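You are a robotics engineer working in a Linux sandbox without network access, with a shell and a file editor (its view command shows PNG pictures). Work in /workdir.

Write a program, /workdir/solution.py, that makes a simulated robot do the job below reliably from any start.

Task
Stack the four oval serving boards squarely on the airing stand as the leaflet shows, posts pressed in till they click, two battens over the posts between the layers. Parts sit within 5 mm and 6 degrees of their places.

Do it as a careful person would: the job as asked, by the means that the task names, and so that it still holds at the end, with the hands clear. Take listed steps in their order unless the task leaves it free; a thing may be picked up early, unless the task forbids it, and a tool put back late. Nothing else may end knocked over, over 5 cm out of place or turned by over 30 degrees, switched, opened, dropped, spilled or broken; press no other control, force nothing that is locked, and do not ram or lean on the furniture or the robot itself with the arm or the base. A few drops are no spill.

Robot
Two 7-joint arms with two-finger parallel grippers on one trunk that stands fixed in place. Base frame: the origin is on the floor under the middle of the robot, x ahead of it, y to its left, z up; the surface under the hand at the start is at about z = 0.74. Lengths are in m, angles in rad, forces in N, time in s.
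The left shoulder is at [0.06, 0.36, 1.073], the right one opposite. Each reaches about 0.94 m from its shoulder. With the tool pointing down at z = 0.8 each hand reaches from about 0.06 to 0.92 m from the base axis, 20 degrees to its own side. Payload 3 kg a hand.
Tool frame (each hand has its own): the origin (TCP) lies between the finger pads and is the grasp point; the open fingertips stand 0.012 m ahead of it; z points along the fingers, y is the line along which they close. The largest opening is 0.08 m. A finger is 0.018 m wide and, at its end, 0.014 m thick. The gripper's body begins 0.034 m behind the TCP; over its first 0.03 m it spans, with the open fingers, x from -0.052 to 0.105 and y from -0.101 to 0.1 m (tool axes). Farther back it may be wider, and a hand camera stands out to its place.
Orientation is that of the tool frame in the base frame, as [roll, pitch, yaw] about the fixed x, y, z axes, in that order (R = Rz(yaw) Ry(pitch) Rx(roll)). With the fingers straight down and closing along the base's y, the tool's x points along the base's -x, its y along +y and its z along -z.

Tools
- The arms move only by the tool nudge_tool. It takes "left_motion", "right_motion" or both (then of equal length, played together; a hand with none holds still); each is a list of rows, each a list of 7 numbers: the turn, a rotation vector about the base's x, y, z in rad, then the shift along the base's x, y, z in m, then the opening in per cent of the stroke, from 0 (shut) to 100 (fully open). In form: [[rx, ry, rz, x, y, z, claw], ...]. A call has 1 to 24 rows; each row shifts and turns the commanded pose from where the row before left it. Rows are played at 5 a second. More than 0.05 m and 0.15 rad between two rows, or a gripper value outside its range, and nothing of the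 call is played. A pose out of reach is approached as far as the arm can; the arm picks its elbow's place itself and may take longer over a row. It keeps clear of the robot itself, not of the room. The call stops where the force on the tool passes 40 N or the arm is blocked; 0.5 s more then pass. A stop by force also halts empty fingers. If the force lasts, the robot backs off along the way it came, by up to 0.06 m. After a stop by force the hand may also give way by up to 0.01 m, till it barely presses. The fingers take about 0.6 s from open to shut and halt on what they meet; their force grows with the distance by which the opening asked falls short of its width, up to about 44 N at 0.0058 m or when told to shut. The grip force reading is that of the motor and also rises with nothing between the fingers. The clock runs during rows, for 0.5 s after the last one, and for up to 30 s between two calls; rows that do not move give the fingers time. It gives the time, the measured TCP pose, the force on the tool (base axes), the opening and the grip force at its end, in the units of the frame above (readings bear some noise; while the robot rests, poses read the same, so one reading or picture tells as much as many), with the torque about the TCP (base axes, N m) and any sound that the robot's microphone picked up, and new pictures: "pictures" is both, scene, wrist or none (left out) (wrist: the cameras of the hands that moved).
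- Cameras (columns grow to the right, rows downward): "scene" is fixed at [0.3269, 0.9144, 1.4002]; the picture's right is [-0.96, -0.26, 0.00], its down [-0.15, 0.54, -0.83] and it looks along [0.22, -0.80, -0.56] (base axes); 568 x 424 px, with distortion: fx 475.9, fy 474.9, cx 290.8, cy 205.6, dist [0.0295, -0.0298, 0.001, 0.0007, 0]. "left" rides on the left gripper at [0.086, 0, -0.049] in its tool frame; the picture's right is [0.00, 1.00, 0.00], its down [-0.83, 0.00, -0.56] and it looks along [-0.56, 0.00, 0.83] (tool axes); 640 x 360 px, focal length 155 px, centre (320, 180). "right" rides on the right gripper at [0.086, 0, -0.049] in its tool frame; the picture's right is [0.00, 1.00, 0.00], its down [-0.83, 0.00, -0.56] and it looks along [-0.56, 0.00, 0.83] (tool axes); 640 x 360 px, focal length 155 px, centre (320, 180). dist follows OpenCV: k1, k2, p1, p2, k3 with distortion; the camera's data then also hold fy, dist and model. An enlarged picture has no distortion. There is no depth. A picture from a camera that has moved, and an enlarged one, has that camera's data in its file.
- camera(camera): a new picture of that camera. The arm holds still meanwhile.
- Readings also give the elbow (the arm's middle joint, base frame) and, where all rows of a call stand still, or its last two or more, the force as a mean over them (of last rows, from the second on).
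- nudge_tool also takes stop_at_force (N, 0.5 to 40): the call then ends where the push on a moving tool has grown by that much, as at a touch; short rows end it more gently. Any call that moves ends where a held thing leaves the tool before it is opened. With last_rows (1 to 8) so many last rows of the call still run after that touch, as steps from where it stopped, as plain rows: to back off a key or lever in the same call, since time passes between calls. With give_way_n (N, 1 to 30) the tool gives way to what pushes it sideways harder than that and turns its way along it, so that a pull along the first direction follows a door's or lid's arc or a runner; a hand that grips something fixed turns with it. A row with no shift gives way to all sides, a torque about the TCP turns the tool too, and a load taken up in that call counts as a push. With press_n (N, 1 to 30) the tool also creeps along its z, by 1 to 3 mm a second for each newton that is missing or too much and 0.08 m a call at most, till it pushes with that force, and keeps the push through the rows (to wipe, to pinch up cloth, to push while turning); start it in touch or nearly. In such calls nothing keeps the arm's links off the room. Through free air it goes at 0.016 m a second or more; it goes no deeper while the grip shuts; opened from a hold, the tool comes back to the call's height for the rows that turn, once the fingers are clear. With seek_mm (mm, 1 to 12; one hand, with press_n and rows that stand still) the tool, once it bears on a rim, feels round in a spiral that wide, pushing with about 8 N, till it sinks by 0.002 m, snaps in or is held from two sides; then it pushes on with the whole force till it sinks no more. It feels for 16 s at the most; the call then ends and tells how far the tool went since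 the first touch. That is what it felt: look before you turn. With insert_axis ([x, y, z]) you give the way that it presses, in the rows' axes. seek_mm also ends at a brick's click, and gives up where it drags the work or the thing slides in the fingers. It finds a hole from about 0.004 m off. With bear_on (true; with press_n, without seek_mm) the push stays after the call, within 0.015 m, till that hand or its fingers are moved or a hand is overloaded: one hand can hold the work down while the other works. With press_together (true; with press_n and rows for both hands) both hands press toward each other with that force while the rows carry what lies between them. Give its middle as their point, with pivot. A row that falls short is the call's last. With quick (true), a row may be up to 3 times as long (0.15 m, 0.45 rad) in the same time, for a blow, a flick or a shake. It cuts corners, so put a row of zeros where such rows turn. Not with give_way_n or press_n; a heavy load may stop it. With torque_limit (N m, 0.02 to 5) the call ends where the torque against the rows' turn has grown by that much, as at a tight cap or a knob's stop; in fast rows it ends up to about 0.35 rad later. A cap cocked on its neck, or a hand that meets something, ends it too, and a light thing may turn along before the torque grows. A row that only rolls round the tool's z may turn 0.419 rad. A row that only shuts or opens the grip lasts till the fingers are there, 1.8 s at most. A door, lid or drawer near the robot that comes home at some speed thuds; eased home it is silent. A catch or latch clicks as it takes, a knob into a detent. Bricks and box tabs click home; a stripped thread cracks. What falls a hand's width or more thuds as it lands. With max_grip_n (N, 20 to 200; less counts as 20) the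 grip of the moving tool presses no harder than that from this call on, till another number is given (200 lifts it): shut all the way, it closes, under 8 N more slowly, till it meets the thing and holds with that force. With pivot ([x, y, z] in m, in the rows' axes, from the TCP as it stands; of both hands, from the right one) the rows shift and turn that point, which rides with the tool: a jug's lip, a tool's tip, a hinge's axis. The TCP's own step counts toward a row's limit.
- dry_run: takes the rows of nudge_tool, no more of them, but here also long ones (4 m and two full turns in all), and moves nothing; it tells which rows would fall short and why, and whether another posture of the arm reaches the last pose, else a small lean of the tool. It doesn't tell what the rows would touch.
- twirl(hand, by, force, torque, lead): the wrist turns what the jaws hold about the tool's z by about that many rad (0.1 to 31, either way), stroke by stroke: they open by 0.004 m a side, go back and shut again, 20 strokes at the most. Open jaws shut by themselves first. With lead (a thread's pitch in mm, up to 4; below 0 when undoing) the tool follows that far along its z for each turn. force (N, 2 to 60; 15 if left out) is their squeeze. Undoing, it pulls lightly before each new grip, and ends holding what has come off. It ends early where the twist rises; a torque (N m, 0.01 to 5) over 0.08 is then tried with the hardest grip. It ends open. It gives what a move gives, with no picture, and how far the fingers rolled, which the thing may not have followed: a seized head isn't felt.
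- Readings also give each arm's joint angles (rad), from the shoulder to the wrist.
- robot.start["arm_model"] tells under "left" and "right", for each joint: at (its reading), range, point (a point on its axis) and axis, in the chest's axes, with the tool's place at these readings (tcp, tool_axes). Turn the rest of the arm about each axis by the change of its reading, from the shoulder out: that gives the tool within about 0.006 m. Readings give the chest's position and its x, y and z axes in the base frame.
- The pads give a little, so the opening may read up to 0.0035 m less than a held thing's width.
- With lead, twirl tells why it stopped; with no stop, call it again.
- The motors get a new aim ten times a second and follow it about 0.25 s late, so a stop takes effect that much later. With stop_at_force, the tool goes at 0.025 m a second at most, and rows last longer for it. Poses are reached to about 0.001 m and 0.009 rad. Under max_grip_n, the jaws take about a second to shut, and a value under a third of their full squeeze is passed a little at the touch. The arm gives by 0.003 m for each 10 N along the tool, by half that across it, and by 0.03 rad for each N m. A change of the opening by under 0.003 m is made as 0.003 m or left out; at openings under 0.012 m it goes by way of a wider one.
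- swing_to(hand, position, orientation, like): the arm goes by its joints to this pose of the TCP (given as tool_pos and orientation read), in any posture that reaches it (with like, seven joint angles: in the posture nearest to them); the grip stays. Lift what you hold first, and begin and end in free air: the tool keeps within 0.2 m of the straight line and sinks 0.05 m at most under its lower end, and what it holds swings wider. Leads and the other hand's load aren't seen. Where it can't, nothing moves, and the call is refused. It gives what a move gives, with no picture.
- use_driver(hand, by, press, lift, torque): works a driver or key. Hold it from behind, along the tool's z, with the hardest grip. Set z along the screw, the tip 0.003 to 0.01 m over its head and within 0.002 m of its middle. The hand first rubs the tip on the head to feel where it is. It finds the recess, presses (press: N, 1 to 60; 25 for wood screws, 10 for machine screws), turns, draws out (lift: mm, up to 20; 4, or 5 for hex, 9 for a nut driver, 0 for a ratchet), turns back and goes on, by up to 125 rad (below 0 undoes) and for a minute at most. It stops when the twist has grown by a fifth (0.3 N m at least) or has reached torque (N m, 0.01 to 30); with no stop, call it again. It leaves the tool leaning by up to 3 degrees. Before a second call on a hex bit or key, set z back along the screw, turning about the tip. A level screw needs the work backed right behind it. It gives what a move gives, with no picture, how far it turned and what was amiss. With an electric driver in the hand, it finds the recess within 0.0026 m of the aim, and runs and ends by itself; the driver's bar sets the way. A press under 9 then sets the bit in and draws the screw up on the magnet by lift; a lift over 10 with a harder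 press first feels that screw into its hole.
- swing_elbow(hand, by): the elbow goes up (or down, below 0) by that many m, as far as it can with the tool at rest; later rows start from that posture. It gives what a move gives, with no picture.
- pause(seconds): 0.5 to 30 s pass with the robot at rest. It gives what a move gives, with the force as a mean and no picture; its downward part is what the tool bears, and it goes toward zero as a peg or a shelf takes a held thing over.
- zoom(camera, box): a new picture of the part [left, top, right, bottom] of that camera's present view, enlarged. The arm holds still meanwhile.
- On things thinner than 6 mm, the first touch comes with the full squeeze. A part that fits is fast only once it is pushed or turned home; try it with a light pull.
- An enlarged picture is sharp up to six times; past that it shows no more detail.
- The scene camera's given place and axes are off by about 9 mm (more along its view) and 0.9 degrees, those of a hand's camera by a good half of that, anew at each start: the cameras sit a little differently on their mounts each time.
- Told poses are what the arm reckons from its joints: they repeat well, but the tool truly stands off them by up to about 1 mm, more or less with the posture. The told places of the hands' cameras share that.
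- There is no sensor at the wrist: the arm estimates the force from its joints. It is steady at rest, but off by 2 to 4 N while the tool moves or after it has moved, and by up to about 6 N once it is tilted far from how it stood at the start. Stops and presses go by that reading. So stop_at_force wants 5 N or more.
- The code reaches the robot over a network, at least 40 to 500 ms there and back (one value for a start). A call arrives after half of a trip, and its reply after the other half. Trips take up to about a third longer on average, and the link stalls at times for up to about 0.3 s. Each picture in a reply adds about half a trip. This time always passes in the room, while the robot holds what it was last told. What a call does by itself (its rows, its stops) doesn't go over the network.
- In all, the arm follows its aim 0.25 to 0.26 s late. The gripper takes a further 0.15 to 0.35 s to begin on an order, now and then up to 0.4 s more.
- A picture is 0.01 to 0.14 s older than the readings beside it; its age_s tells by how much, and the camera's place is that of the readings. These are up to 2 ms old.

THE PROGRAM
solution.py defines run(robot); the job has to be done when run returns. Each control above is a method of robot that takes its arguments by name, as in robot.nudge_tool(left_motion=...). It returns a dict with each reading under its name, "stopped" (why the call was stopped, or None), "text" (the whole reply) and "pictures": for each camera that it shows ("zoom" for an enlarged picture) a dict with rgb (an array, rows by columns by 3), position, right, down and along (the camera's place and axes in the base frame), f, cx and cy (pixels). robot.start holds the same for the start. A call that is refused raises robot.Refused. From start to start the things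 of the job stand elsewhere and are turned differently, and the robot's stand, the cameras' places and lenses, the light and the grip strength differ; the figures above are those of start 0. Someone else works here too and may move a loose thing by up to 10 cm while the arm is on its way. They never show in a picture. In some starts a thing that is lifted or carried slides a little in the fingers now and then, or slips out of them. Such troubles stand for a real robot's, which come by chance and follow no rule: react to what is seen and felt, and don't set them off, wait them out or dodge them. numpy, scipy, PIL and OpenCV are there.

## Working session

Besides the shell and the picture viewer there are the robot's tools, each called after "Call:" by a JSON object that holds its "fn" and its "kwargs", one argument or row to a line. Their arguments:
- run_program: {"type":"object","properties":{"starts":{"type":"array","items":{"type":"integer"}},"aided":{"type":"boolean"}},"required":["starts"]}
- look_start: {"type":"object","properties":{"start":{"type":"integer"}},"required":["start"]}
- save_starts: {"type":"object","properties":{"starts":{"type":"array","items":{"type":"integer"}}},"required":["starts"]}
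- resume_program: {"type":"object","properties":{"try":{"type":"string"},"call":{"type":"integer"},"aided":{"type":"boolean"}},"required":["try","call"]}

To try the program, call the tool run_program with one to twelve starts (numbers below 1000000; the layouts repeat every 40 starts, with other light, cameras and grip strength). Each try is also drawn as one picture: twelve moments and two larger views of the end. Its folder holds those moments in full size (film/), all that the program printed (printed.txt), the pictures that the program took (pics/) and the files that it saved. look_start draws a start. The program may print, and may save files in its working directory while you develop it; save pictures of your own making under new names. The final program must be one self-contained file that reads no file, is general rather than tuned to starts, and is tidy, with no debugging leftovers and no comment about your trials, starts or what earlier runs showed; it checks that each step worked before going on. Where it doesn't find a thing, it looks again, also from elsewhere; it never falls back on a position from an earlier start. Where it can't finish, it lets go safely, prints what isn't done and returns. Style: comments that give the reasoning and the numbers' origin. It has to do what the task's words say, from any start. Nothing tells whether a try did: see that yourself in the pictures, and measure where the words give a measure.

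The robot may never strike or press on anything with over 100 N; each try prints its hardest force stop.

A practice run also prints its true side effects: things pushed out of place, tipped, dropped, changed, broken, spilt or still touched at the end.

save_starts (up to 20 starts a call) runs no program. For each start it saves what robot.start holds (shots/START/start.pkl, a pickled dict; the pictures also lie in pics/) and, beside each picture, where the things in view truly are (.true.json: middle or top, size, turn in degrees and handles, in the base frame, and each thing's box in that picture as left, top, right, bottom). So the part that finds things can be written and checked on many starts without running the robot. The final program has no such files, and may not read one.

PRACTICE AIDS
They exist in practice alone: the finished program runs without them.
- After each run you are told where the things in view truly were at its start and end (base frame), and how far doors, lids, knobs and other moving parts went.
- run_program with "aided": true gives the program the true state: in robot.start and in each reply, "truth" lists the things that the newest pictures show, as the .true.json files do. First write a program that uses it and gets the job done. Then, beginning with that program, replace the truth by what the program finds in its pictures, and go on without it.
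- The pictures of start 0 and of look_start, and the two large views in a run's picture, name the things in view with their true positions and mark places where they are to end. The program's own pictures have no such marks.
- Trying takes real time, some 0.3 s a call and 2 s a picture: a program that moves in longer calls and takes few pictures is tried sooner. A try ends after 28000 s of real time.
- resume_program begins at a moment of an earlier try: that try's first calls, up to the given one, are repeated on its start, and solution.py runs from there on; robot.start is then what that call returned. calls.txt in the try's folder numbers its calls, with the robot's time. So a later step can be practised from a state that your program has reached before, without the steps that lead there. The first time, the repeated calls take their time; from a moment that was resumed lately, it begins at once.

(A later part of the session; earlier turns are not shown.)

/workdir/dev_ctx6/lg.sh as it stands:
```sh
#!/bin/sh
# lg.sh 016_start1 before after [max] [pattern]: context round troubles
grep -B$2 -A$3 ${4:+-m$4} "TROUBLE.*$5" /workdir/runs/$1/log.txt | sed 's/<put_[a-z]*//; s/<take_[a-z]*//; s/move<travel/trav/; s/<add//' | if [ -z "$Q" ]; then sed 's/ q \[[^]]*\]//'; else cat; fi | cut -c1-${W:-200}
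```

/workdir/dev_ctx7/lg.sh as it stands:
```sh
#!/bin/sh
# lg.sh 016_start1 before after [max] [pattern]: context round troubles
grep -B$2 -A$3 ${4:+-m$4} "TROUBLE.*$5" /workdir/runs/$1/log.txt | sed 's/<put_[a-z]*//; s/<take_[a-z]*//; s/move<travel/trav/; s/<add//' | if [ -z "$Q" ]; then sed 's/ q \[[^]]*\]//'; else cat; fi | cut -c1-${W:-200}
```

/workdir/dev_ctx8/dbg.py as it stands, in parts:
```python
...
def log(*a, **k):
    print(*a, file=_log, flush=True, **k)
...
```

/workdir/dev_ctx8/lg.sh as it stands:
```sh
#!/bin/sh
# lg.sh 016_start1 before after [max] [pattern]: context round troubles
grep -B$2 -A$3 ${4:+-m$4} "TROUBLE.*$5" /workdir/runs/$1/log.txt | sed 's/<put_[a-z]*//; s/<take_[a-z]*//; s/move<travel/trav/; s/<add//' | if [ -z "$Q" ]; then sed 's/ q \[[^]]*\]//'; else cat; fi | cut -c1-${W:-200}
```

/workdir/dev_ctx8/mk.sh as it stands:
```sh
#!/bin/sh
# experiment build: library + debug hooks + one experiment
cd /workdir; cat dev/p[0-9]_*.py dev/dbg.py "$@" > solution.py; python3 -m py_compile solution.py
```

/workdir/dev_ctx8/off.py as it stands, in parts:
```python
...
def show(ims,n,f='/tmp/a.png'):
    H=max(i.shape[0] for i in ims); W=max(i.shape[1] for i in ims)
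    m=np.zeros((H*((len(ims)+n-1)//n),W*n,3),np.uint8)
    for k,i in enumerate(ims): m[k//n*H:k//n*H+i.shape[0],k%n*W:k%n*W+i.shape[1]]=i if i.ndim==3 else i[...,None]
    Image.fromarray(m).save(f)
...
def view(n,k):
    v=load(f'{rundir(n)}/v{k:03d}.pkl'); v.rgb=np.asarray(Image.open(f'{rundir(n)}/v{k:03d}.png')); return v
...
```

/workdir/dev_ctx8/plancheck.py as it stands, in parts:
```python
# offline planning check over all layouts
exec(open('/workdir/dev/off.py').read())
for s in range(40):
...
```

Call:
{"fn": "run_program", "kwargs": {
  "starts": [2,5,7,8,9,11],
  "aided": true
}}

```text
start 2: the program ran to its end; ended at 607 s after 335 calls; force stops 0; side effects: none; picture: runs/035_start2/film.png
truly, at the start (base frame, m): airing stand middle [0.589, 0.163, 0.761], turned -106.0 degrees; oval serving board middle [0.661, 0.466, 0.832], turned -70.0 degrees; spacer batten middle [0.453, -0.148, 0.75], turned 154.0 degrees; spacer batten middle [0.564, -0.126, 0.75], turned -177.0 degrees; oval serving board middle [0.716, 0.487, 0.832], turned -70.0 degrees; spacer batten middle [0.624, -0.11, 0.75], turned -178.0 degrees; spacer batten middle [0.68, -0.136, 0.75], turned -177.0 degrees; oval serving board middle [0.77, 0.507, 0.832], turned -70.0 degrees; spacer batten middle [0.731, -0.154, 0.75], turned 180.0 degrees; spacer batten middle [0.782, -0.163, 0.75], turned 179.0 degrees; oval serving board middle [0.825, 0.527, 0.832], turned -70.0 degrees; corner post middle [0.779, 0.229, 0.826], turned 91.0 degrees; corner post middle [0.78, 0.179, 0.826], turned 91.0 degrees; corner post middle [0.781, 0.129, 0.826], turned 91.0 degrees; corner post middle [0.781, 0.079, 0.826], turned 91.0 degrees; glass tube middle [0.595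, -0.355, 0.818], turned 90.0 degrees
truly, at the end (base frame, m): airing stand middle [0.589, 0.163, 0.761], turned -106.0 degrees; oval serving board middle [0.661, 0.466, 0.832], turned -70.0 degrees; spacer batten middle [0.453, -0.148, 0.75], turned 154.0 degrees; spacer batten middle [0.564, -0.126, 0.75], turned -177.0 degrees; oval serving board middle [0.716, 0.487, 0.832], turned -70.0 degrees; spacer batten middle [0.624, -0.11, 0.75], turned -178.0 degrees; spacer batten middle [0.68, -0.136, 0.75], turned -177.0 degrees; oval serving board middle [0.77, 0.507, 0.832], turned -70.0 degrees; spacer batten middle [0.731, -0.154, 0.75], turned 180.0 degrees; spacer batten middle [0.782, -0.163, 0.75], turned 179.0 degrees; oval serving board middle [0.825, 0.527, 0.832], turned -70.0 degrees; corner post middle [0.529, 0.269, 0.847], turned 94.0 degrees; corner post middle [0.482, 0.106, 0.847], turned 76.0 degrees; corner post middle [0.696, 0.221, 0.847], turned 68.0 degrees; corner post middle [0.649, 0.058, 0.847], turned 78.0 degrees; tube rail middle [0.529, -0.62, 0.747], turned -89.0 degrees
drop at [0.672 0.155 0.957]
post 2: dropped on purpose
drop at [0.696 0.223 0.957]
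post 3: dropped on purpose
post 3: the grip missed

start 5: the program ran to its end; ended at 448 s after 208 calls; force stops 0; side effects: none; picture: runs/035_start5/film.png
truly, at the start (base frame, m): airing stand middle [0.582, 0.153, 0.761], turned -80.0 degrees; oval serving board middle [0.664, 0.46, 0.832], turned -93.0 degrees; spacer batten middle [0.429, -0.174, 0.75], turned -170.0 degrees; spacer batten middle [0.545, -0.214, 0.75], turned -179.0 degrees; oval serving board middle [0.722, 0.457, 0.832], turned -93.0 degrees; spacer batten middle [0.607, -0.152, 0.75], turned 175.0 degrees; spacer batten middle [0.681, -0.106, 0.75], turned 177.0 degrees; oval serving board middle [0.779, 0.455, 0.832], turned -93.0 degrees; spacer batten middle [0.751, -0.166, 0.75], turned -178.0 degrees; spacer batten middle [0.796, -0.17, 0.75], turned -180.0 degrees; oval serving board middle [0.837, 0.452, 0.832], turned -93.0 degrees; corner post middle [0.788, 0.173, 0.826], turned 87.0 degrees; corner post middle [0.785, 0.123, 0.826], turned 87.0 degrees; corner post middle [0.783, 0.073, 0.826], turned 87.0 degrees; corner post middle [0.781, 0.023, 0.826], turned 87.0 degrees; glass tube middle [0.595, -0.405, 0.818], turned 90.0 degrees
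truly, at the end (base frame, m): airing stand middle [0.582, 0.153, 0.761], turned -80.0 degrees; oval serving board middle [0.664, 0.46, 0.832], turned -93.0 degrees; spacer batten middle [0.429, -0.174, 0.75], turned -170.0 degrees; spacer batten middle [0.545, -0.214, 0.75], turned -179.0 degrees; oval serving board middle [0.722, 0.457, 0.832], turned -93.0 degrees; spacer batten middle [0.607, -0.152, 0.75], turned 175.0 degrees; spacer batten middle [0.681, -0.106, 0.75], turned 177.0 degrees; oval serving board middle [0.779, 0.455, 0.832], turned -93.0 degrees; spacer batten middle [0.751, -0.166, 0.75], turned -178.0 degrees; spacer batten middle [0.796, -0.17, 0.75], turned -180.0 degrees; oval serving board middle [0.837, 0.452, 0.832], turned -93.0 degrees; corner post middle [0.482, 0.221, 0.847], turned 87.0 degrees; corner post middle [0.682, 0.085, 0.847], turned 141.0 degrees; corner post middle [0.512, 0.054, 0.847], turned 71.0 degrees; corner post middle [0.652, 0.252, 0.847], turned 106.0 degrees; glass tube middle [0.595, -0.405, 0.818], turned 90.0 degrees
drop at [0.675 0.096 0.957]
post 2: dropped on purpose
drop at [0.348 0.09  0.956]
post 4: dropped on purpose
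post 4: a post is no longer where it was

start 7: the program ran to its end; ended at 529 s after 236 calls; force stops 0; side effects: none; picture: runs/035_start7/film.png
truly, at the start (base frame, m): airing stand middle [0.62, 0.054, 0.761], turned -95.0 degrees; oval serving board middle [0.49, 0.452, 0.832], turned -96.0 degrees; spacer batten middle [0.415, -0.201, 0.75], turned -160.0 degrees; spacer batten middle [0.522, -0.255, 0.75], turned -168.0 degrees; oval serving board middle [0.548, 0.446, 0.832], turned -96.0 degrees; spacer batten middle [0.615, -0.252, 0.75], turned 179.0 degrees; spacer batten middle [0.672, -0.207, 0.75], turned 180.0 degrees; oval serving board middle [0.606, 0.44, 0.832], turned -96.0 degrees; spacer batten middle [0.727, -0.279, 0.75], turned 7.0 degrees; spacer batten middle [0.798, -0.232, 0.75], turned 175.0 degrees; oval serving board middle [0.663, 0.434, 0.832], turned -96.0 degrees; corner post middle [0.79, 0.136, 0.826], turned 88.0 degrees; corner post middle [0.788, 0.086, 0.826], turned 88.0 degrees; corner post middle [0.787, 0.036, 0.826], turned 88.0 degrees; corner post middle [0.786, -0.014, 0.826], turned 88.0 degrees; glass tube middle [0.595, -0.455, 0.818], turned 90.0 degrees
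truly, at the end (base frame, m): airing stand middle [0.62, 0.053, 0.761], turned -95.0 degrees; oval serving board middle [0.49, 0.452, 0.832], turned -96.0 degrees; spacer batten middle [0.415, -0.201, 0.75], turned -160.0 degrees; spacer batten middle [0.522, -0.255, 0.75], turned -168.0 degrees; oval serving board middle [0.548, 0.446, 0.832], turned -96.0 degrees; spacer batten middle [0.615, -0.252, 0.75], turned 179.0 degrees; spacer batten middle [0.672, -0.207, 0.75], turned 180.0 degrees; oval serving board middle [0.606, 0.44, 0.832], turned -96.0 degrees; spacer batten middle [0.727, -0.279, 0.75], turned 7.0 degrees; spacer batten middle [0.798, -0.232, 0.75], turned 175.0 degrees; oval serving board middle [0.663, 0.434, 0.832], turned -96.0 degrees; corner post middle [0.7, -0.039, 0.847], turned -47.0 degrees; corner post middle [0.541, 0.145, 0.847], turned 81.0 degrees; corner post middle [0.527, -0.024, 0.847], turned 78.0 degrees; corner post middle [0.714, 0.131, 0.847], turned 99.0 degrees; glass tube middle [0.595, -0.455, 0.818], turned 90.0 degrees
drop at [0.542 0.145 0.958]
post 1: dropped on purpose
drop at [ 0.581 -0.03   1.09 ]
post 4: dropped on purpose

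start 8: the program ran to its end; ended at 439 s after 220 calls; force stops 0; side effects: none; picture: runs/035_start8/film.png
truly, at the start (base frame, m): airing stand middle [0.661, 0.169, 0.761], turned -82.0 degrees; oval serving board middle [0.695, 0.511, 0.832], turned -104.0 degrees; spacer batten middle [0.537, -0.098, 0.75], turned 165.0 degrees; spacer batten middle [0.605, -0.121, 0.75], turned -180.0 degrees; oval serving board middle [0.751, 0.497, 0.832], turned -104.0 degrees; spacer batten middle [0.653, -0.131, 0.75], turned -180.0 degrees; spacer batten middle [0.728, -0.076, 0.75], turned 175.0 degrees; oval serving board middle [0.808, 0.483, 0.832], turned -104.0 degrees; spacer batten middle [0.798, -0.115, 0.75], turned -180.0 degrees; spacer batten middle [0.846, -0.11, 0.75], turned 179.0 degrees; oval serving board middle [0.864, 0.47, 0.832], turned -104.0 degrees; corner post middle [0.829, 0.26, 0.826], turned 90.0 degrees; corner post middle [0.829, 0.21, 0.826], turned 90.0 degrees; corner post middle [0.829, 0.16, 0.826], turned 90.0 degrees; corner post middle [0.829, 0.11, 0.826], turned 90.0 degrees; glass tube middle [0.645, -0.355, 0.818], turned 90.0 degrees
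truly, at the end (base frame, m): airing stand middle [0.661, 0.169, 0.761], turned -82.0 degrees; oval serving board middle [0.695, 0.511, 0.832], turned -104.0 degrees; spacer batten middle [0.537, -0.098, 0.75], turned 165.0 degrees; spacer batten middle [0.605, -0.121, 0.75], turned -180.0 degrees; oval serving board middle [0.751, 0.497, 0.832], turned -104.0 degrees; spacer batten middle [0.653, -0.131, 0.75], turned -180.0 degrees; spacer batten middle [0.728, -0.076, 0.75], turned 175.0 degrees; oval serving board middle [0.808, 0.483, 0.832], turned -104.0 degrees; spacer batten middle [0.798, -0.115, 0.75], turned -180.0 degrees; spacer batten middle [0.846, -0.11, 0.75], turned 179.0 degrees; oval serving board middle [0.864, 0.47, 0.832], turned -104.0 degrees; corner post middle [0.759, 0.097, 0.847], turned 145.0 degrees; corner post middle [0.564, 0.242, 0.847], turned 92.0 degrees; corner post middle [0.588, 0.073, 0.847], turned 77.0 degrees; corner post middle [0.735, 0.265, 0.847], turned 97.0 degrees; tube rail middle [0.579, -0.62, 0.747], turned -89.0 degrees
drop at [0.563 0.24  0.959]
post 1: dropped on purpose
drop at [0.463 0.105 0.958]
post 4: dropped on purpose

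start 9: the program ran to its end; ended at 248 s after 169 calls; force stops 0; side effects: none; picture: runs/035_start9/film.png
truly, at the start (base frame, m): airing stand middle [0.607, 0.133, 0.761], turned -93.0 degrees; oval serving board middle [0.465, 0.459, 0.832], turned -86.0 degrees; spacer batten middle [0.457, -0.098, 0.75], turned 175.0 degrees; spacer batten middle [0.531, -0.167, 0.75], turned 170.0 degrees; oval serving board middle [0.523, 0.463, 0.832], turned -86.0 degrees; spacer batten middle [0.625, -0.201, 0.75], turned 179.0 degrees; spacer batten middle [0.692, -0.105, 0.75], turned -178.0 degrees; oval serving board middle [0.581, 0.467, 0.832], turned -86.0 degrees; spacer batten middle [0.747, -0.179, 0.75], turned -180.0 degrees; spacer batten middle [0.793, -0.115, 0.75], turned 2.0 degrees; oval serving board middle [0.638, 0.47, 0.832], turned -86.0 degrees; corner post middle [0.766, 0.231, 0.826], turned 95.0 degrees; corner post middle [0.771, 0.181, 0.826], turned 95.0 degrees; corner post middle [0.775, 0.132, 0.826], turned 95.0 degrees; corner post middle [0.779, 0.082, 0.826], turned 95.0 degrees; glass tube middle [0.595, -0.405, 0.818], turned 90.0 degrees
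truly, at the end (base frame, m): airing stand middle [0.607, 0.133, 0.761], turned -93.0 degrees; oval serving board middle [0.465, 0.459, 0.832], turned -86.0 degrees; spacer batten middle [0.457, -0.098, 0.75], turned 175.0 degrees; spacer batten middle [0.531, -0.167, 0.75], turned 170.0 degrees; oval serving board middle [0.523, 0.463, 0.832], turned -86.0 degrees; spacer batten middle [0.625, -0.201, 0.75], turned 179.0 degrees; spacer batten middle [0.692, -0.105, 0.75], turned -178.0 degrees; oval serving board middle [0.581, 0.467, 0.832], turned -86.0 degrees; spacer batten middle [0.747, -0.179, 0.75], turned -180.0 degrees; spacer batten middle [0.793, -0.115, 0.75], turned 2.0 degrees; oval serving board middle [0.638, 0.47, 0.832], turned -86.0 degrees; corner post middle [0.525, 0.222, 0.847], turned 90.0 degrees; corner post middle [0.516, 0.052, 0.847], turned 73.0 degrees; corner post middle [0.697, 0.213, 0.847], turned 45.0 degrees; corner post middle [0.689, 0.043, 0.847], turned 79.0 degrees; board holder middle [0.551, 0.465, 0.777], turned -86.0 degrees
drop at [0.713 0.229 0.958]
post 1: dropped on purpose
drop at [0.717 0.194 0.958]
post 3: dropped on purpose

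start 11: the program ran to its end; ended at 502 s after 249 calls; force stops 0; side effects: none; picture: runs/035_start11/film.png
truly, at the start (base frame, m): airing stand middle [0.641, 0.127, 0.761], turned -94.0 degrees; oval serving board middle [0.56, 0.47, 0.832], turned -104.0 degrees; spacer batten middle [0.527, -0.113, 0.75], turned 176.0 degrees; spacer batten middle [0.601, -0.182, 0.75], turned -180.0 degrees; oval serving board middle [0.616, 0.456, 0.832], turned -104.0 degrees; spacer batten middle [0.676, -0.153, 0.75], turned -172.0 degrees; spacer batten middle [0.732, -0.17, 0.75], turned 180.0 degrees; oval serving board middle [0.672, 0.442, 0.832], turned -104.0 degrees; spacer batten middle [0.788, -0.141, 0.75], turned -176.0 degrees; spacer batten middle [0.839, -0.164, 0.75], turned 180.0 degrees; oval serving board middle [0.729, 0.428, 0.832], turned -104.0 degrees; corner post middle [0.837, 0.203, 0.826], turned 87.0 degrees; corner post middle [0.834, 0.153, 0.826], turned 87.0 degrees; corner post middle [0.832, 0.103, 0.826], turned 87.0 degrees; corner post middle [0.83, 0.053, 0.826], turned 87.0 degrees; glass tube middle [0.645, -0.405, 0.818], turned 90.0 degrees
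truly, at the end (base frame, m): airing stand middle [0.641, 0.127, 0.761], turned -94.0 degrees; oval serving board middle [0.56, 0.47, 0.832], turned -104.0 degrees; spacer batten middle [0.527, -0.113, 0.75], turned 176.0 degrees; spacer batten middle [0.601, -0.182, 0.75], turned -180.0 degrees; oval serving board middle [0.616, 0.456, 0.832], turned -104.0 degrees; spacer batten middle [0.676, -0.153, 0.75], turned -172.0 degrees; spacer batten middle [0.732, -0.17, 0.75], turned 180.0 degrees; oval serving board middle [0.672, 0.442, 0.832], turned -104.0 degrees; spacer batten middle [0.788, -0.141, 0.75], turned -176.0 degrees; spacer batten middle [0.839, -0.164, 0.75], turned 180.0 degrees; oval serving board middle [0.729, 0.428, 0.832], turned -104.0 degrees; corner post middle [0.722, 0.036, 0.847], turned -41.0 degrees; corner post middle [0.56, 0.217, 0.847], turned 88.0 degrees; corner post middle [0.55, 0.047, 0.847], turned 83.0 degrees; corner post middle [0.733, 0.206, 0.847], turned 92.0 degrees; brass knob middle [0.564, -0.435, 0.752], turned 90.0 degrees
drop at [0.697 0.21  0.957]
post 1: dropped on purpose
drop at [0.752 0.086 1.089]
post 2: dropped on purpose
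post 4: a post does not click
```

```bash
cd /workdir; cp dev/p7_job.py dev/p6_stack.py dev_ctx8/ 2>/dev/null; sed -i 's/^SEED=0/SEED=5/' dev/e26.py; sh dev/mk.sh dev/e26.py
```

```text
(no output)
```

Call:
{"fn": "run_program", "kwargs": {
  "starts": [12,14,16,18,20,22,24,26],
  "aided": true
}}

```text
start 12: the program ran to its end; ended at 1202 s after 609 calls; force stops 0; side effects: none; picture: runs/036_start12/film.png
truly, at the start (base frame, m): airing stand middle [0.593, 0.101, 0.761], turned -111.0 degrees; oval serving board middle [0.644, 0.496, 0.832], turned -91.0 degrees; spacer batten middle [0.393, -0.154, 0.75], turned 165.0 degrees; spacer batten middle [0.532, -0.201, 0.75], turned -174.0 degrees; oval serving board middle [0.702, 0.495, 0.832], turned -91.0 degrees; spacer batten middle [0.622, -0.19, 0.75], turned 173.0 degrees; spacer batten middle [0.693, -0.173, 0.75], turned -180.0 degrees; oval serving board middle [0.76, 0.494, 0.832], turned -91.0 degrees; spacer batten middle [0.739, -0.17, 0.75], turned -180.0 degrees; spacer batten middle [0.783, -0.158, 0.75], turned 180.0 degrees; oval serving board middle [0.818, 0.493, 0.832], turned -91.0 degrees; corner post middle [0.777, 0.19, 0.826], turned 90.0 degrees; corner post middle [0.776, 0.14, 0.826], turned 90.0 degrees; corner post middle [0.776, 0.09, 0.826], turned 90.0 degrees; corner post middle [0.776, 0.04, 0.826], turned 90.0 degrees; glass tube middle [0.595, -0.405, 0.818], turned 90.0 degrees
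truly, at the end (base frame, m): airing stand middle [0.593, 0.101, 0.761], turned -111.0 degrees; oval serving board middle [0.644, 0.496, 0.832], turned -91.0 degrees; spacer batten middle [0.393, -0.154, 0.75], turned 165.0 degrees; spacer batten middle [0.532, -0.201, 0.75], turned -174.0 degrees; oval serving board middle [0.702, 0.495, 0.832], turned -91.0 degrees; spacer batten middle [0.622, -0.19, 0.75], turned 173.0 degrees; spacer batten middle [0.693, -0.173, 0.75], turned -180.0 degrees; oval serving board middle [0.76, 0.494, 0.832], turned -91.0 degrees; spacer batten middle [0.739, -0.17, 0.75], turned -180.0 degrees; spacer batten middle [0.783, -0.158, 0.75], turned 180.0 degrees; oval serving board middle [0.818, 0.493, 0.832], turned -91.0 degrees; corner post middle [0.389, 0.544, 0.747], turned -76.0 degrees; corner post middle [0.542, 0.212, 0.847], turned 88.0 degrees; corner post middle [0.481, 0.053, 0.847], turned 69.0 degrees; corner post middle [0.704, 0.15, 0.847], turned 102.0 degrees; glass tube middle [0.595, -0.405, 0.818], turned 90.0 degrees
drop at [0.542 0.214 0.959]
post 1: dropped on purpose
post 4: no post was found
post 4: no post was found
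post 4: no post was found
post 4: no post was found
post 4: no post was found
post 4: no post was found
post 4: no post was found
post 4: no post was found
FAILED post 4

start 14: the program ran to its end; ended at 1010 s after 563 calls; force stops 0; side effects: none; picture: runs/036_start14/film.png
truly, at the start (base frame, m): airing stand middle [0.604, 0.2, 0.761], turned -89.0 degrees; oval serving board middle [0.486, 0.62, 0.832], turned -117.0 degrees; spacer batten middle [0.398, -0.023, 0.75], turned 175.0 degrees; spacer batten middle [0.56, -0.113, 0.75], turned -172.0 degrees; oval serving board middle [0.538, 0.594, 0.832], turned -117.0 degrees; spacer batten middle [0.621, -0.075, 0.75], turned 178.0 degrees; spacer batten middle [0.694, -0.083, 0.75], turned 179.0 degrees; oval serving board middle [0.59, 0.568, 0.832], turned -117.0 degrees; spacer batten middle [0.739, -0.07, 0.75], turned -180.0 degrees; spacer batten middle [0.796, -0.07, 0.75], turned -180.0 degrees; oval serving board middle [0.642, 0.543, 0.832], turned -117.0 degrees; corner post middle [0.786, 0.232, 0.826], turned 88.0 degrees; corner post middle [0.784, 0.182, 0.826], turned 88.0 degrees; corner post middle [0.782, 0.132, 0.826], turned 88.0 degrees; corner post middle [0.781, 0.082, 0.826], turned 88.0 degrees; glass tube middle [0.595, -0.305, 0.818], turned 90.0 degrees
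truly, at the end (base frame, m): airing stand middle [0.604, 0.2, 0.761], turned -89.0 degrees; oval serving board middle [0.486, 0.62, 0.832], turned -117.0 degrees; spacer batten middle [0.398, -0.023, 0.75], turned 175.0 degrees; spacer batten middle [0.56, -0.113, 0.75], turned -172.0 degrees; oval serving board middle [0.538, 0.594, 0.832], turned -117.0 degrees; spacer batten middle [0.621, -0.075, 0.75], turned 178.0 degrees; spacer batten middle [0.694, -0.083, 0.75], turned 179.0 degrees; oval serving board middle [0.59, 0.568, 0.832], turned -117.0 degrees; spacer batten middle [0.739, -0.07, 0.75], turned -180.0 degrees; spacer batten middle [0.796, -0.072, 0.75], turned 180.0 degrees; oval serving board middle [0.642, 0.543, 0.832], turned -117.0 degrees; corner post middle [0.516, 0.284, 0.847], turned 96.0 degrees; corner post middle [0.519, 0.114, 0.847], turned 87.0 degrees; corner post middle [0.689, 0.286, 0.847], turned 98.0 degrees; corner post middle [0.775, 0.089, 0.769], turned 25.0 degrees; board holder middle [0.563, 0.582, 0.777], turned -117.0 degrees
drop at [0.756 0.176 0.958]
post 2: dropped on purpose
drop at [0.735 0.099 0.957]
post 4: dropped on purpose
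post 4: no post was found
post 4: no post was found
post 4: no post was found
post 4: no post was found
post 4: no post was found
post 4: no post was found
post 4: no post was found
FAILED post 4

start 16: the program ran to its end; ended at 1207 s after 682 calls; force stops 0; side effects: none; picture: runs/036_start16/film.png
truly, at the start (base frame, m): airing stand middle [0.604, 0.107, 0.761], turned -85.0 degrees; oval serving board middle [0.651, 0.424, 0.832], turned -83.0 degrees; spacer batten middle [0.478, -0.141, 0.75], turned 165.0 degrees; spacer batten middle [0.557, -0.136, 0.75], turned -179.0 degrees; oval serving board middle [0.709, 0.43, 0.832], turned -83.0 degrees; spacer batten middle [0.618, -0.139, 0.75], turned 5.0 degrees; spacer batten middle [0.684, -0.155, 0.75], turned 178.0 degrees; oval serving board middle [0.766, 0.437, 0.832], turned -83.0 degrees; spacer batten middle [0.749, -0.163, 0.75], turned -180.0 degrees; spacer batten middle [0.796, -0.17, 0.75], turned -180.0 degrees; oval serving board middle [0.824, 0.444, 0.832], turned -83.0 degrees; corner post middle [0.78, 0.2, 0.826], turned 90.0 degrees; corner post middle [0.78, 0.15, 0.826], turned 90.0 degrees; corner post middle [0.78, 0.1, 0.826], turned 90.0 degrees; corner post middle [0.78, 0.05, 0.826], turned 90.0 degrees; glass tube middle [0.595, -0.405, 0.818], turned 90.0 degrees
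truly, at the end (base frame, m): airing stand middle [0.604, 0.107, 0.761], turned -85.0 degrees; oval serving board middle [0.651, 0.424, 0.832], turned -83.0 degrees; spacer batten middle [0.478, -0.141, 0.75], turned 165.0 degrees; spacer batten middle [0.557, -0.136, 0.75], turned -179.0 degrees; oval serving board middle [0.709, 0.43, 0.832], turned -83.0 degrees; spacer batten middle [0.618, -0.139, 0.75], turned 5.0 degrees; spacer batten middle [0.684, -0.155, 0.75], turned 178.0 degrees; oval serving board middle [0.766, 0.437, 0.832], turned -83.0 degrees; spacer batten middle [0.749, -0.163, 0.75], turned -180.0 degrees; spacer batten middle [0.796, -0.17, 0.75], turned -180.0 degrees; oval serving board middle [0.824, 0.444, 0.832], turned -83.0 degrees; corner post middle [0.323, 0.586, 0.747], turned -69.0 degrees; corner post middle [0.51, 0.183, 0.847], turned 83.0 degrees; corner post middle [0.526, 0.014, 0.847], turned -53.0 degrees; corner post middle [0.682, 0.2, 0.847], turned 105.0 degrees; glass tube middle [0.595, -0.405, 0.818], turned 90.0 degrees
drop at [0.509 0.183 0.958]
post 1: dropped on purpose
drop at [0.652 0.057 1.089]
post 2: dropped on purpose
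post 4: no post was found
post 4: no post was found
post 4: no post was found
post 4: no post was found
post 4: no post was found
post 4: no post was found
post 4: no post was found
post 4: no post was found
FAILED post 4

start 18: the program ran to its end; ended at 664 s after 344 calls; force stops 0; side effects: none; picture: runs/036_start18/film.png
truly, at the start (base frame, m): airing stand middle [0.64, 0.093, 0.761], turned -67.0 degrees; oval serving board middle [0.579, 0.46, 0.832], turned -95.0 degrees; spacer batten middle [0.454, -0.116, 0.75], turned 176.0 degrees; spacer batten middle [0.553, -0.205, 0.75], turned -153.0 degrees; oval serving board middle [0.637, 0.455, 0.832], turned -95.0 degrees; spacer batten middle [0.659, -0.18, 0.75], turned 1.0 degrees; spacer batten middle [0.711, -0.173, 0.75], turned 179.0 degrees; oval serving board middle [0.694, 0.449, 0.832], turned -95.0 degrees; spacer batten middle [0.792, -0.203, 0.75], turned -172.0 degrees; spacer batten middle [0.851, -0.244, 0.75], turned 179.0 degrees; oval serving board middle [0.752, 0.444, 0.832], turned -95.0 degrees; corner post middle [0.837, 0.2, 0.826], turned 91.0 degrees; corner post middle [0.838, 0.15, 0.826], turned 91.0 degrees; corner post middle [0.838, 0.1, 0.826], turned 91.0 degrees; corner post middle [0.839, 0.05, 0.826], turned 91.0 degrees; glass tube middle [0.645, -0.405, 0.818], turned 90.0 degrees
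truly, at the end (base frame, m): airing stand middle [0.64, 0.092, 0.761], turned -67.0 degrees; oval serving board middle [0.579, 0.46, 0.832], turned -95.0 degrees; spacer batten middle [0.454, -0.116, 0.75], turned 176.0 degrees; spacer batten middle [0.553, -0.205, 0.75], turned -153.0 degrees; oval serving board middle [0.637, 0.455, 0.832], turned -95.0 degrees; spacer batten middle [0.659, -0.18, 0.75], turned 1.0 degrees; spacer batten middle [0.711, -0.173, 0.75], turned 179.0 degrees; oval serving board middle [0.694, 0.449, 0.832], turned -95.0 degrees; spacer batten middle [0.792, -0.203, 0.75], turned -172.0 degrees; spacer batten middle [0.851, -0.244, 0.75], turned 179.0 degrees; oval serving board middle [0.752, 0.444, 0.832], turned -95.0 degrees; corner post middle [0.527, 0.135, 0.847], turned 81.0 degrees; corner post middle [0.753, 0.048, 0.847], turned 81.0 degrees; corner post middle [0.594, -0.021, 0.847], turned 70.0 degrees; corner post middle [0.685, 0.204, 0.847], turned 92.0 degrees; brass knob middle [0.564, -0.435, 0.752], turned 90.0 degrees
drop at [ 0.597 -0.02   0.958]
post 2: dropped on purpose
drop at [0.585 0.04  1.091]
post 4: dropped on purpose
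post 4: no post can be taken
post 4: a post does not click

start 20: the program ran to its end; ended at 356 s after 205 calls; force stops 0; side effects: none; picture: runs/036_start20/film.png
truly, at the start (base frame, m): airing stand middle [0.591, 0.19, 0.761], turned -98.0 degrees; oval serving board middle [0.682, 0.509, 0.832], turned -87.0 degrees; spacer batten middle [0.421, -0.042, 0.75], turned -5.0 degrees; spacer batten middle [0.554, -0.129, 0.75], turned 179.0 degrees; oval serving board middle [0.74, 0.511, 0.832], turned -87.0 degrees; spacer batten middle [0.629, -0.081, 0.75], turned 178.0 degrees; spacer batten middle [0.679, -0.119, 0.75], turned 178.0 degrees; oval serving board middle [0.798, 0.514, 0.832], turned -87.0 degrees; spacer batten middle [0.731, -0.058, 0.75], turned -178.0 degrees; spacer batten middle [0.783, -0.109, 0.75], turned -177.0 degrees; oval serving board middle [0.855, 0.517, 0.832], turned -87.0 degrees; corner post middle [0.772, 0.239, 0.826], turned 87.0 degrees; corner post middle [0.769, 0.189, 0.826], turned 87.0 degrees; corner post middle [0.767, 0.139, 0.826], turned 87.0 degrees; corner post middle [0.764, 0.089, 0.826], turned 87.0 degrees; glass tube middle [0.651, -0.355, 0.818], turned 90.0 degrees
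truly, at the end (base frame, m): airing stand middle [0.591, 0.19, 0.761], turned -97.0 degrees; oval serving board middle [0.682, 0.509, 0.832], turned -87.0 degrees; spacer batten middle [0.421, -0.042, 0.75], turned -5.0 degrees; spacer batten middle [0.554, -0.129, 0.75], turned 179.0 degrees; oval serving board middle [0.74, 0.511, 0.832], turned -87.0 degrees; spacer batten middle [0.629, -0.081, 0.75], turned 178.0 degrees; spacer batten middle [0.679, -0.119, 0.75], turned 178.0 degrees; oval serving board middle [0.798, 0.514, 0.832], turned -87.0 degrees; spacer batten middle [0.731, -0.058, 0.75], turned -178.0 degrees; spacer batten middle [0.783, -0.109, 0.75], turned -177.0 degrees; oval serving board middle [0.855, 0.517, 0.832], turned -87.0 degrees; corner post middle [0.516, 0.285, 0.847], turned 96.0 degrees; corner post middle [0.494, 0.117, 0.847], turned 74.0 degrees; corner post middle [0.738, 0.271, 0.747], turned 155.0 degrees; corner post middle [0.687, 0.263, 0.847], turned 92.0 degrees; tube rail middle [0.529, -0.62, 0.747], turned -89.0 degrees
drop at [0.714 0.249 0.958]
post 1: dropped on purpose
drop at [0.688 0.264 0.958]
post 3: dropped on purpose
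post 4: no post can be taken
post 4: no post can be taken
post 4: no post can be taken
post 4: no post can be taken
post 4: no post can be taken
post 4: no post can be taken
post 4: no post can be taken
post 4: no post can be taken
FAILED post 4

start 22: the program ran to its end; ended at 265 s after 161 calls; force stops 0; side effects: none; picture: runs/036_start22/film.png
truly, at the start (base frame, m): airing stand middle [0.564, 0.123, 0.761], turned -88.0 degrees; oval serving board middle [0.502, 0.526, 0.832], turned -99.0 degrees; spacer batten middle [0.407, -0.143, 0.75], turned 153.0 degrees; spacer batten middle [0.524, -0.185, 0.75], turned 176.0 degrees; oval serving board middle [0.559, 0.517, 0.832], turned -99.0 degrees; spacer batten middle [0.583, -0.139, 0.75], turned 3.0 degrees; spacer batten middle [0.651, -0.2, 0.75], turned 177.0 degrees; oval serving board middle [0.616, 0.507, 0.832], turned -99.0 degrees; spacer batten middle [0.715, -0.179, 0.75], turned 176.0 degrees; spacer batten middle [0.798, -0.165, 0.75], turned 177.0 degrees; oval serving board middle [0.674, 0.498, 0.832], turned -99.0 degrees; corner post middle [0.78, 0.256, 0.826], turned 92.0 degrees; corner post middle [0.781, 0.206, 0.826], turned 92.0 degrees; corner post middle [0.782, 0.156, 0.826], turned 92.0 degrees; corner post middle [0.784, 0.106, 0.826], turned 92.0 degrees; post holder middle [0.782, 0.181, 0.751], turned -88.0 degrees
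truly, at the end (base frame, m): airing stand middle [0.564, 0.123, 0.761], turned -88.0 degrees; oval serving board middle [0.502, 0.526, 0.832], turned -99.0 degrees; spacer batten middle [0.407, -0.143, 0.75], turned 153.0 degrees; spacer batten middle [0.524, -0.185, 0.75], turned 176.0 degrees; oval serving board middle [0.559, 0.517, 0.832], turned -99.0 degrees; spacer batten middle [0.583, -0.139, 0.75], turned 3.0 degrees; spacer batten middle [0.651, -0.2, 0.75], turned 177.0 degrees; oval serving board middle [0.616, 0.507, 0.832], turned -99.0 degrees; spacer batten middle [0.715, -0.179, 0.75], turned 176.0 degrees; spacer batten middle [0.798, -0.165, 0.75], turned 177.0 degrees; oval serving board middle [0.674, 0.498, 0.832], turned -99.0 degrees; corner post middle [0.475, 0.204, 0.847], turned 84.0 degrees; corner post middle [0.481, 0.034, 0.847], turned 67.0 degrees; corner post middle [0.647, 0.211, 0.847], turned 91.0 degrees; corner post middle [0.654, 0.041, 0.847], turned 77.0 degrees; glass tube middle [0.595, -0.405, 0.818], turned 90.0 degrees
drop at [0.729 0.176 0.959]
post 3: dropped on purpose
drop at [0.731 0.078 0.957]
post 4: dropped on purpose

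start 24: the program ran to its end; ended at 826 s after 417 calls; force stops 0; side effects: none; picture: runs/036_start24/film.png
truly, at the start (base frame, m): airing stand middle [0.592, 0.147, 0.761], turned 72.0 degrees; oval serving board middle [0.439, 0.447, 0.832], turned -63.0 degrees; spacer batten middle [0.501, -0.184, 0.75], turned 175.0 degrees; spacer batten middle [0.563, -0.152, 0.75], turned -179.0 degrees; oval serving board middle [0.491, 0.473, 0.832], turned -63.0 degrees; spacer batten middle [0.622, -0.195, 0.75], turned 171.0 degrees; spacer batten middle [0.685, -0.154, 0.75], turned 179.0 degrees; oval serving board middle [0.542, 0.5, 0.832], turned -63.0 degrees; spacer batten middle [0.739, -0.221, 0.75], turned 176.0 degrees; spacer batten middle [0.796, -0.14, 0.75], turned -180.0 degrees; oval serving board middle [0.594, 0.527, 0.832], turned -63.0 degrees; corner post middle [0.781, 0.208, 0.826], turned 87.0 degrees; corner post middle [0.778, 0.158, 0.826], turned 87.0 degrees; corner post middle [0.775, 0.108, 0.826], turned 87.0 degrees; corner post middle [0.772, 0.058, 0.826], turned 87.0 degrees; glass tube middle [0.595, -0.405, 0.818], turned 90.0 degrees
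truly, at the end (base frame, m): airing stand middle [0.591, 0.147, 0.761], turned 72.0 degrees; oval serving board middle [0.439, 0.447, 0.832], turned -63.0 degrees; spacer batten middle [0.501, -0.184, 0.75], turned 175.0 degrees; spacer batten middle [0.563, -0.152, 0.75], turned -179.0 degrees; oval serving board middle [0.491, 0.473, 0.832], turned -63.0 degrees; spacer batten middle [0.622, -0.195, 0.75], turned 171.0 degrees; spacer batten middle [0.686, -0.155, 0.75], turned 179.0 degrees; oval serving board middle [0.542, 0.5, 0.832], turned -63.0 degrees; spacer batten middle [0.739, -0.221, 0.75], turned 176.0 degrees; spacer batten middle [0.796, -0.14, 0.75], turned -180.0 degrees; oval serving board middle [0.594, 0.527, 0.832], turned -63.0 degrees; corner post middle [0.534, 0.254, 0.847], turned -177.0 degrees; corner post middle [0.483, 0.092, 0.847], turned 73.0 degrees; corner post middle [0.699, 0.202, 0.847], turned 90.0 degrees; corner post middle [0.648, 0.04, 0.847], turned 137.0 degrees; board holder middle [0.516, 0.486, 0.777], turned -63.0 degrees
drop at [0.617 0.24  0.957]
post 1: dropped on purpose
drop at [0.67  0.044 0.958]
post 4: dropped on purpose
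post 4: the left arm was stopped on its way
post 4: the left arm was stopped on its way
post 4: the left arm was stopped on its way
post 4: the hand met something on the way down
post 4: the grip missed

start 26: the program ran to its end; ended at 410 s after 225 calls; force stops 0; side effects: none; picture: runs/036_start26/film.png
truly, at the start (base frame, m): airing stand middle [0.583, 0.123, 0.761], turned -95.0 degrees; oval serving board middle [0.507, 0.422, 0.832], turned -62.0 degrees; spacer batten middle [0.456, -0.191, 0.75], turned 178.0 degrees; spacer batten middle [0.529, -0.172, 0.75], turned -166.0 degrees; oval serving board middle [0.558, 0.449, 0.832], turned -62.0 degrees; spacer batten middle [0.639, -0.209, 0.75], turned 179.0 degrees; spacer batten middle [0.682, -0.17, 0.75], turned 180.0 degrees; oval serving board middle [0.609, 0.476, 0.832], turned -62.0 degrees; spacer batten middle [0.728, -0.182, 0.75], turned -178.0 degrees; spacer batten middle [0.78, -0.174, 0.75], turned 177.0 degrees; oval serving board middle [0.66, 0.504, 0.832], turned -62.0 degrees; corner post middle [0.761, 0.129, 0.826], turned 91.0 degrees; corner post middle [0.762, 0.079, 0.826], turned 91.0 degrees; corner post middle [0.763, 0.029, 0.826], turned 91.0 degrees; corner post middle [0.764, -0.021, 0.826], turned 91.0 degrees; glass tube middle [0.595, -0.405, 0.818], turned 90.0 degrees
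truly, at the end (base frame, m): airing stand middle [0.583, 0.123, 0.761], turned -94.0 degrees; oval serving board middle [0.507, 0.422, 0.832], turned -62.0 degrees; spacer batten middle [0.456, -0.191, 0.75], turned 178.0 degrees; spacer batten middle [0.529, -0.172, 0.75], turned -166.0 degrees; oval serving board middle [0.558, 0.449, 0.832], turned -62.0 degrees; spacer batten middle [0.639, -0.209, 0.75], turned 179.0 degrees; spacer batten middle [0.682, -0.17, 0.75], turned 180.0 degrees; oval serving board middle [0.609, 0.476, 0.832], turned -62.0 degrees; spacer batten middle [0.728, -0.182, 0.75], turned -178.0 degrees; spacer batten middle [0.78, -0.174, 0.75], turned 177.0 degrees; oval serving board middle [0.66, 0.504, 0.832], turned -62.0 degrees; corner post middle [0.503, 0.214, 0.847], turned 81.0 degrees; corner post middle [0.491, 0.044, 0.847], turned 69.0 degrees; corner post middle [0.675, 0.202, 0.847], turned -33.0 degrees; corner post middle [0.663, 0.032, 0.847], turned 107.0 degrees; glass tube middle [0.595, -0.405, 0.818], turned 90.0 degrees
drop at [0.711 0.144 0.959]
post 1: dropped on purpose
drop at [0.686 0.177 0.958]
post 3: dropped on purpose
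post 4: a post has slid in the fingers
```

```bash
cd /workdir
W=230 sh dev/lg.sh 036_start24 1 0 5 "\(stopped\|met\|missed\)" | sed 's/ F \[[^]]*\]//'; python3 - <<'E'
import re
exec(open('/workdir/dev/off.py').read())
ims=[]
for st in (14,20):
    L=open(f'/workdir/runs/036_start{st}/log.txt').read(); L=L[L.rindex('DROP'):] if st==14 else L[L.index('TROUBLE no post can'):]
    n=[int(x) for x in re.findall(r'LOOK (\d+) left look_round',L)]
    ims+=[view(f'36.{st}',k).rgb for k in (n[1],n[13] if st==14 else n[3])]
show(ims,2)
E
```

```text
404.7 l 3 move<lift_post p [0.5695, 0.0097, 0.7725] op 0.0 ['hardest press of base, trunk or arm so far: 34 N', 'stopped in row 3 (left hand): the held thing left the tool; the commanded pose is now the measure
TROUBLE the left arm was stopped on its way move<lift_post
--
456.5 l 3 move<lift_post p [0.6219, -0.0205, 0.7741] op 0.0 ['hardest press of base, trunk or arm so far: 34 N', 'stopped in row 2 (left hand): the held thing left the tool; the commanded pose is now the measur
TROUBLE the left arm was stopped on its way move<lift_post
--
507.5 l 3 move<lift_post p [0.6234, -0.0195, 0.7762] op 0.0 ['hardest press of base, trunk or arm so far: 34 N', 'stopped in row 3 (left hand): the held thing left the tool; the commanded pose is now the measur
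TROUBLE the left arm was stopped on its way move<lift_post
--
557.0 l 6 feel<feel_down<close_on 7 p [0.6764, -0.0264, 0.771] op 0.0241 ['hardest press of base, trunk or arm so far: 34 N', 'stopped in row 3 (left hand): touch']
TROUBLE the hand met something on the way down feel_down<close_on<lift_post
--
608.3 l 2 grip<close_on<lift_post p [0.6242, -0.0174, 0.7649] op 0.0241 ['hardest press of base, trunk or arm so far: 34 N']
TROUBLE the grip missed close_on<lift_post
```

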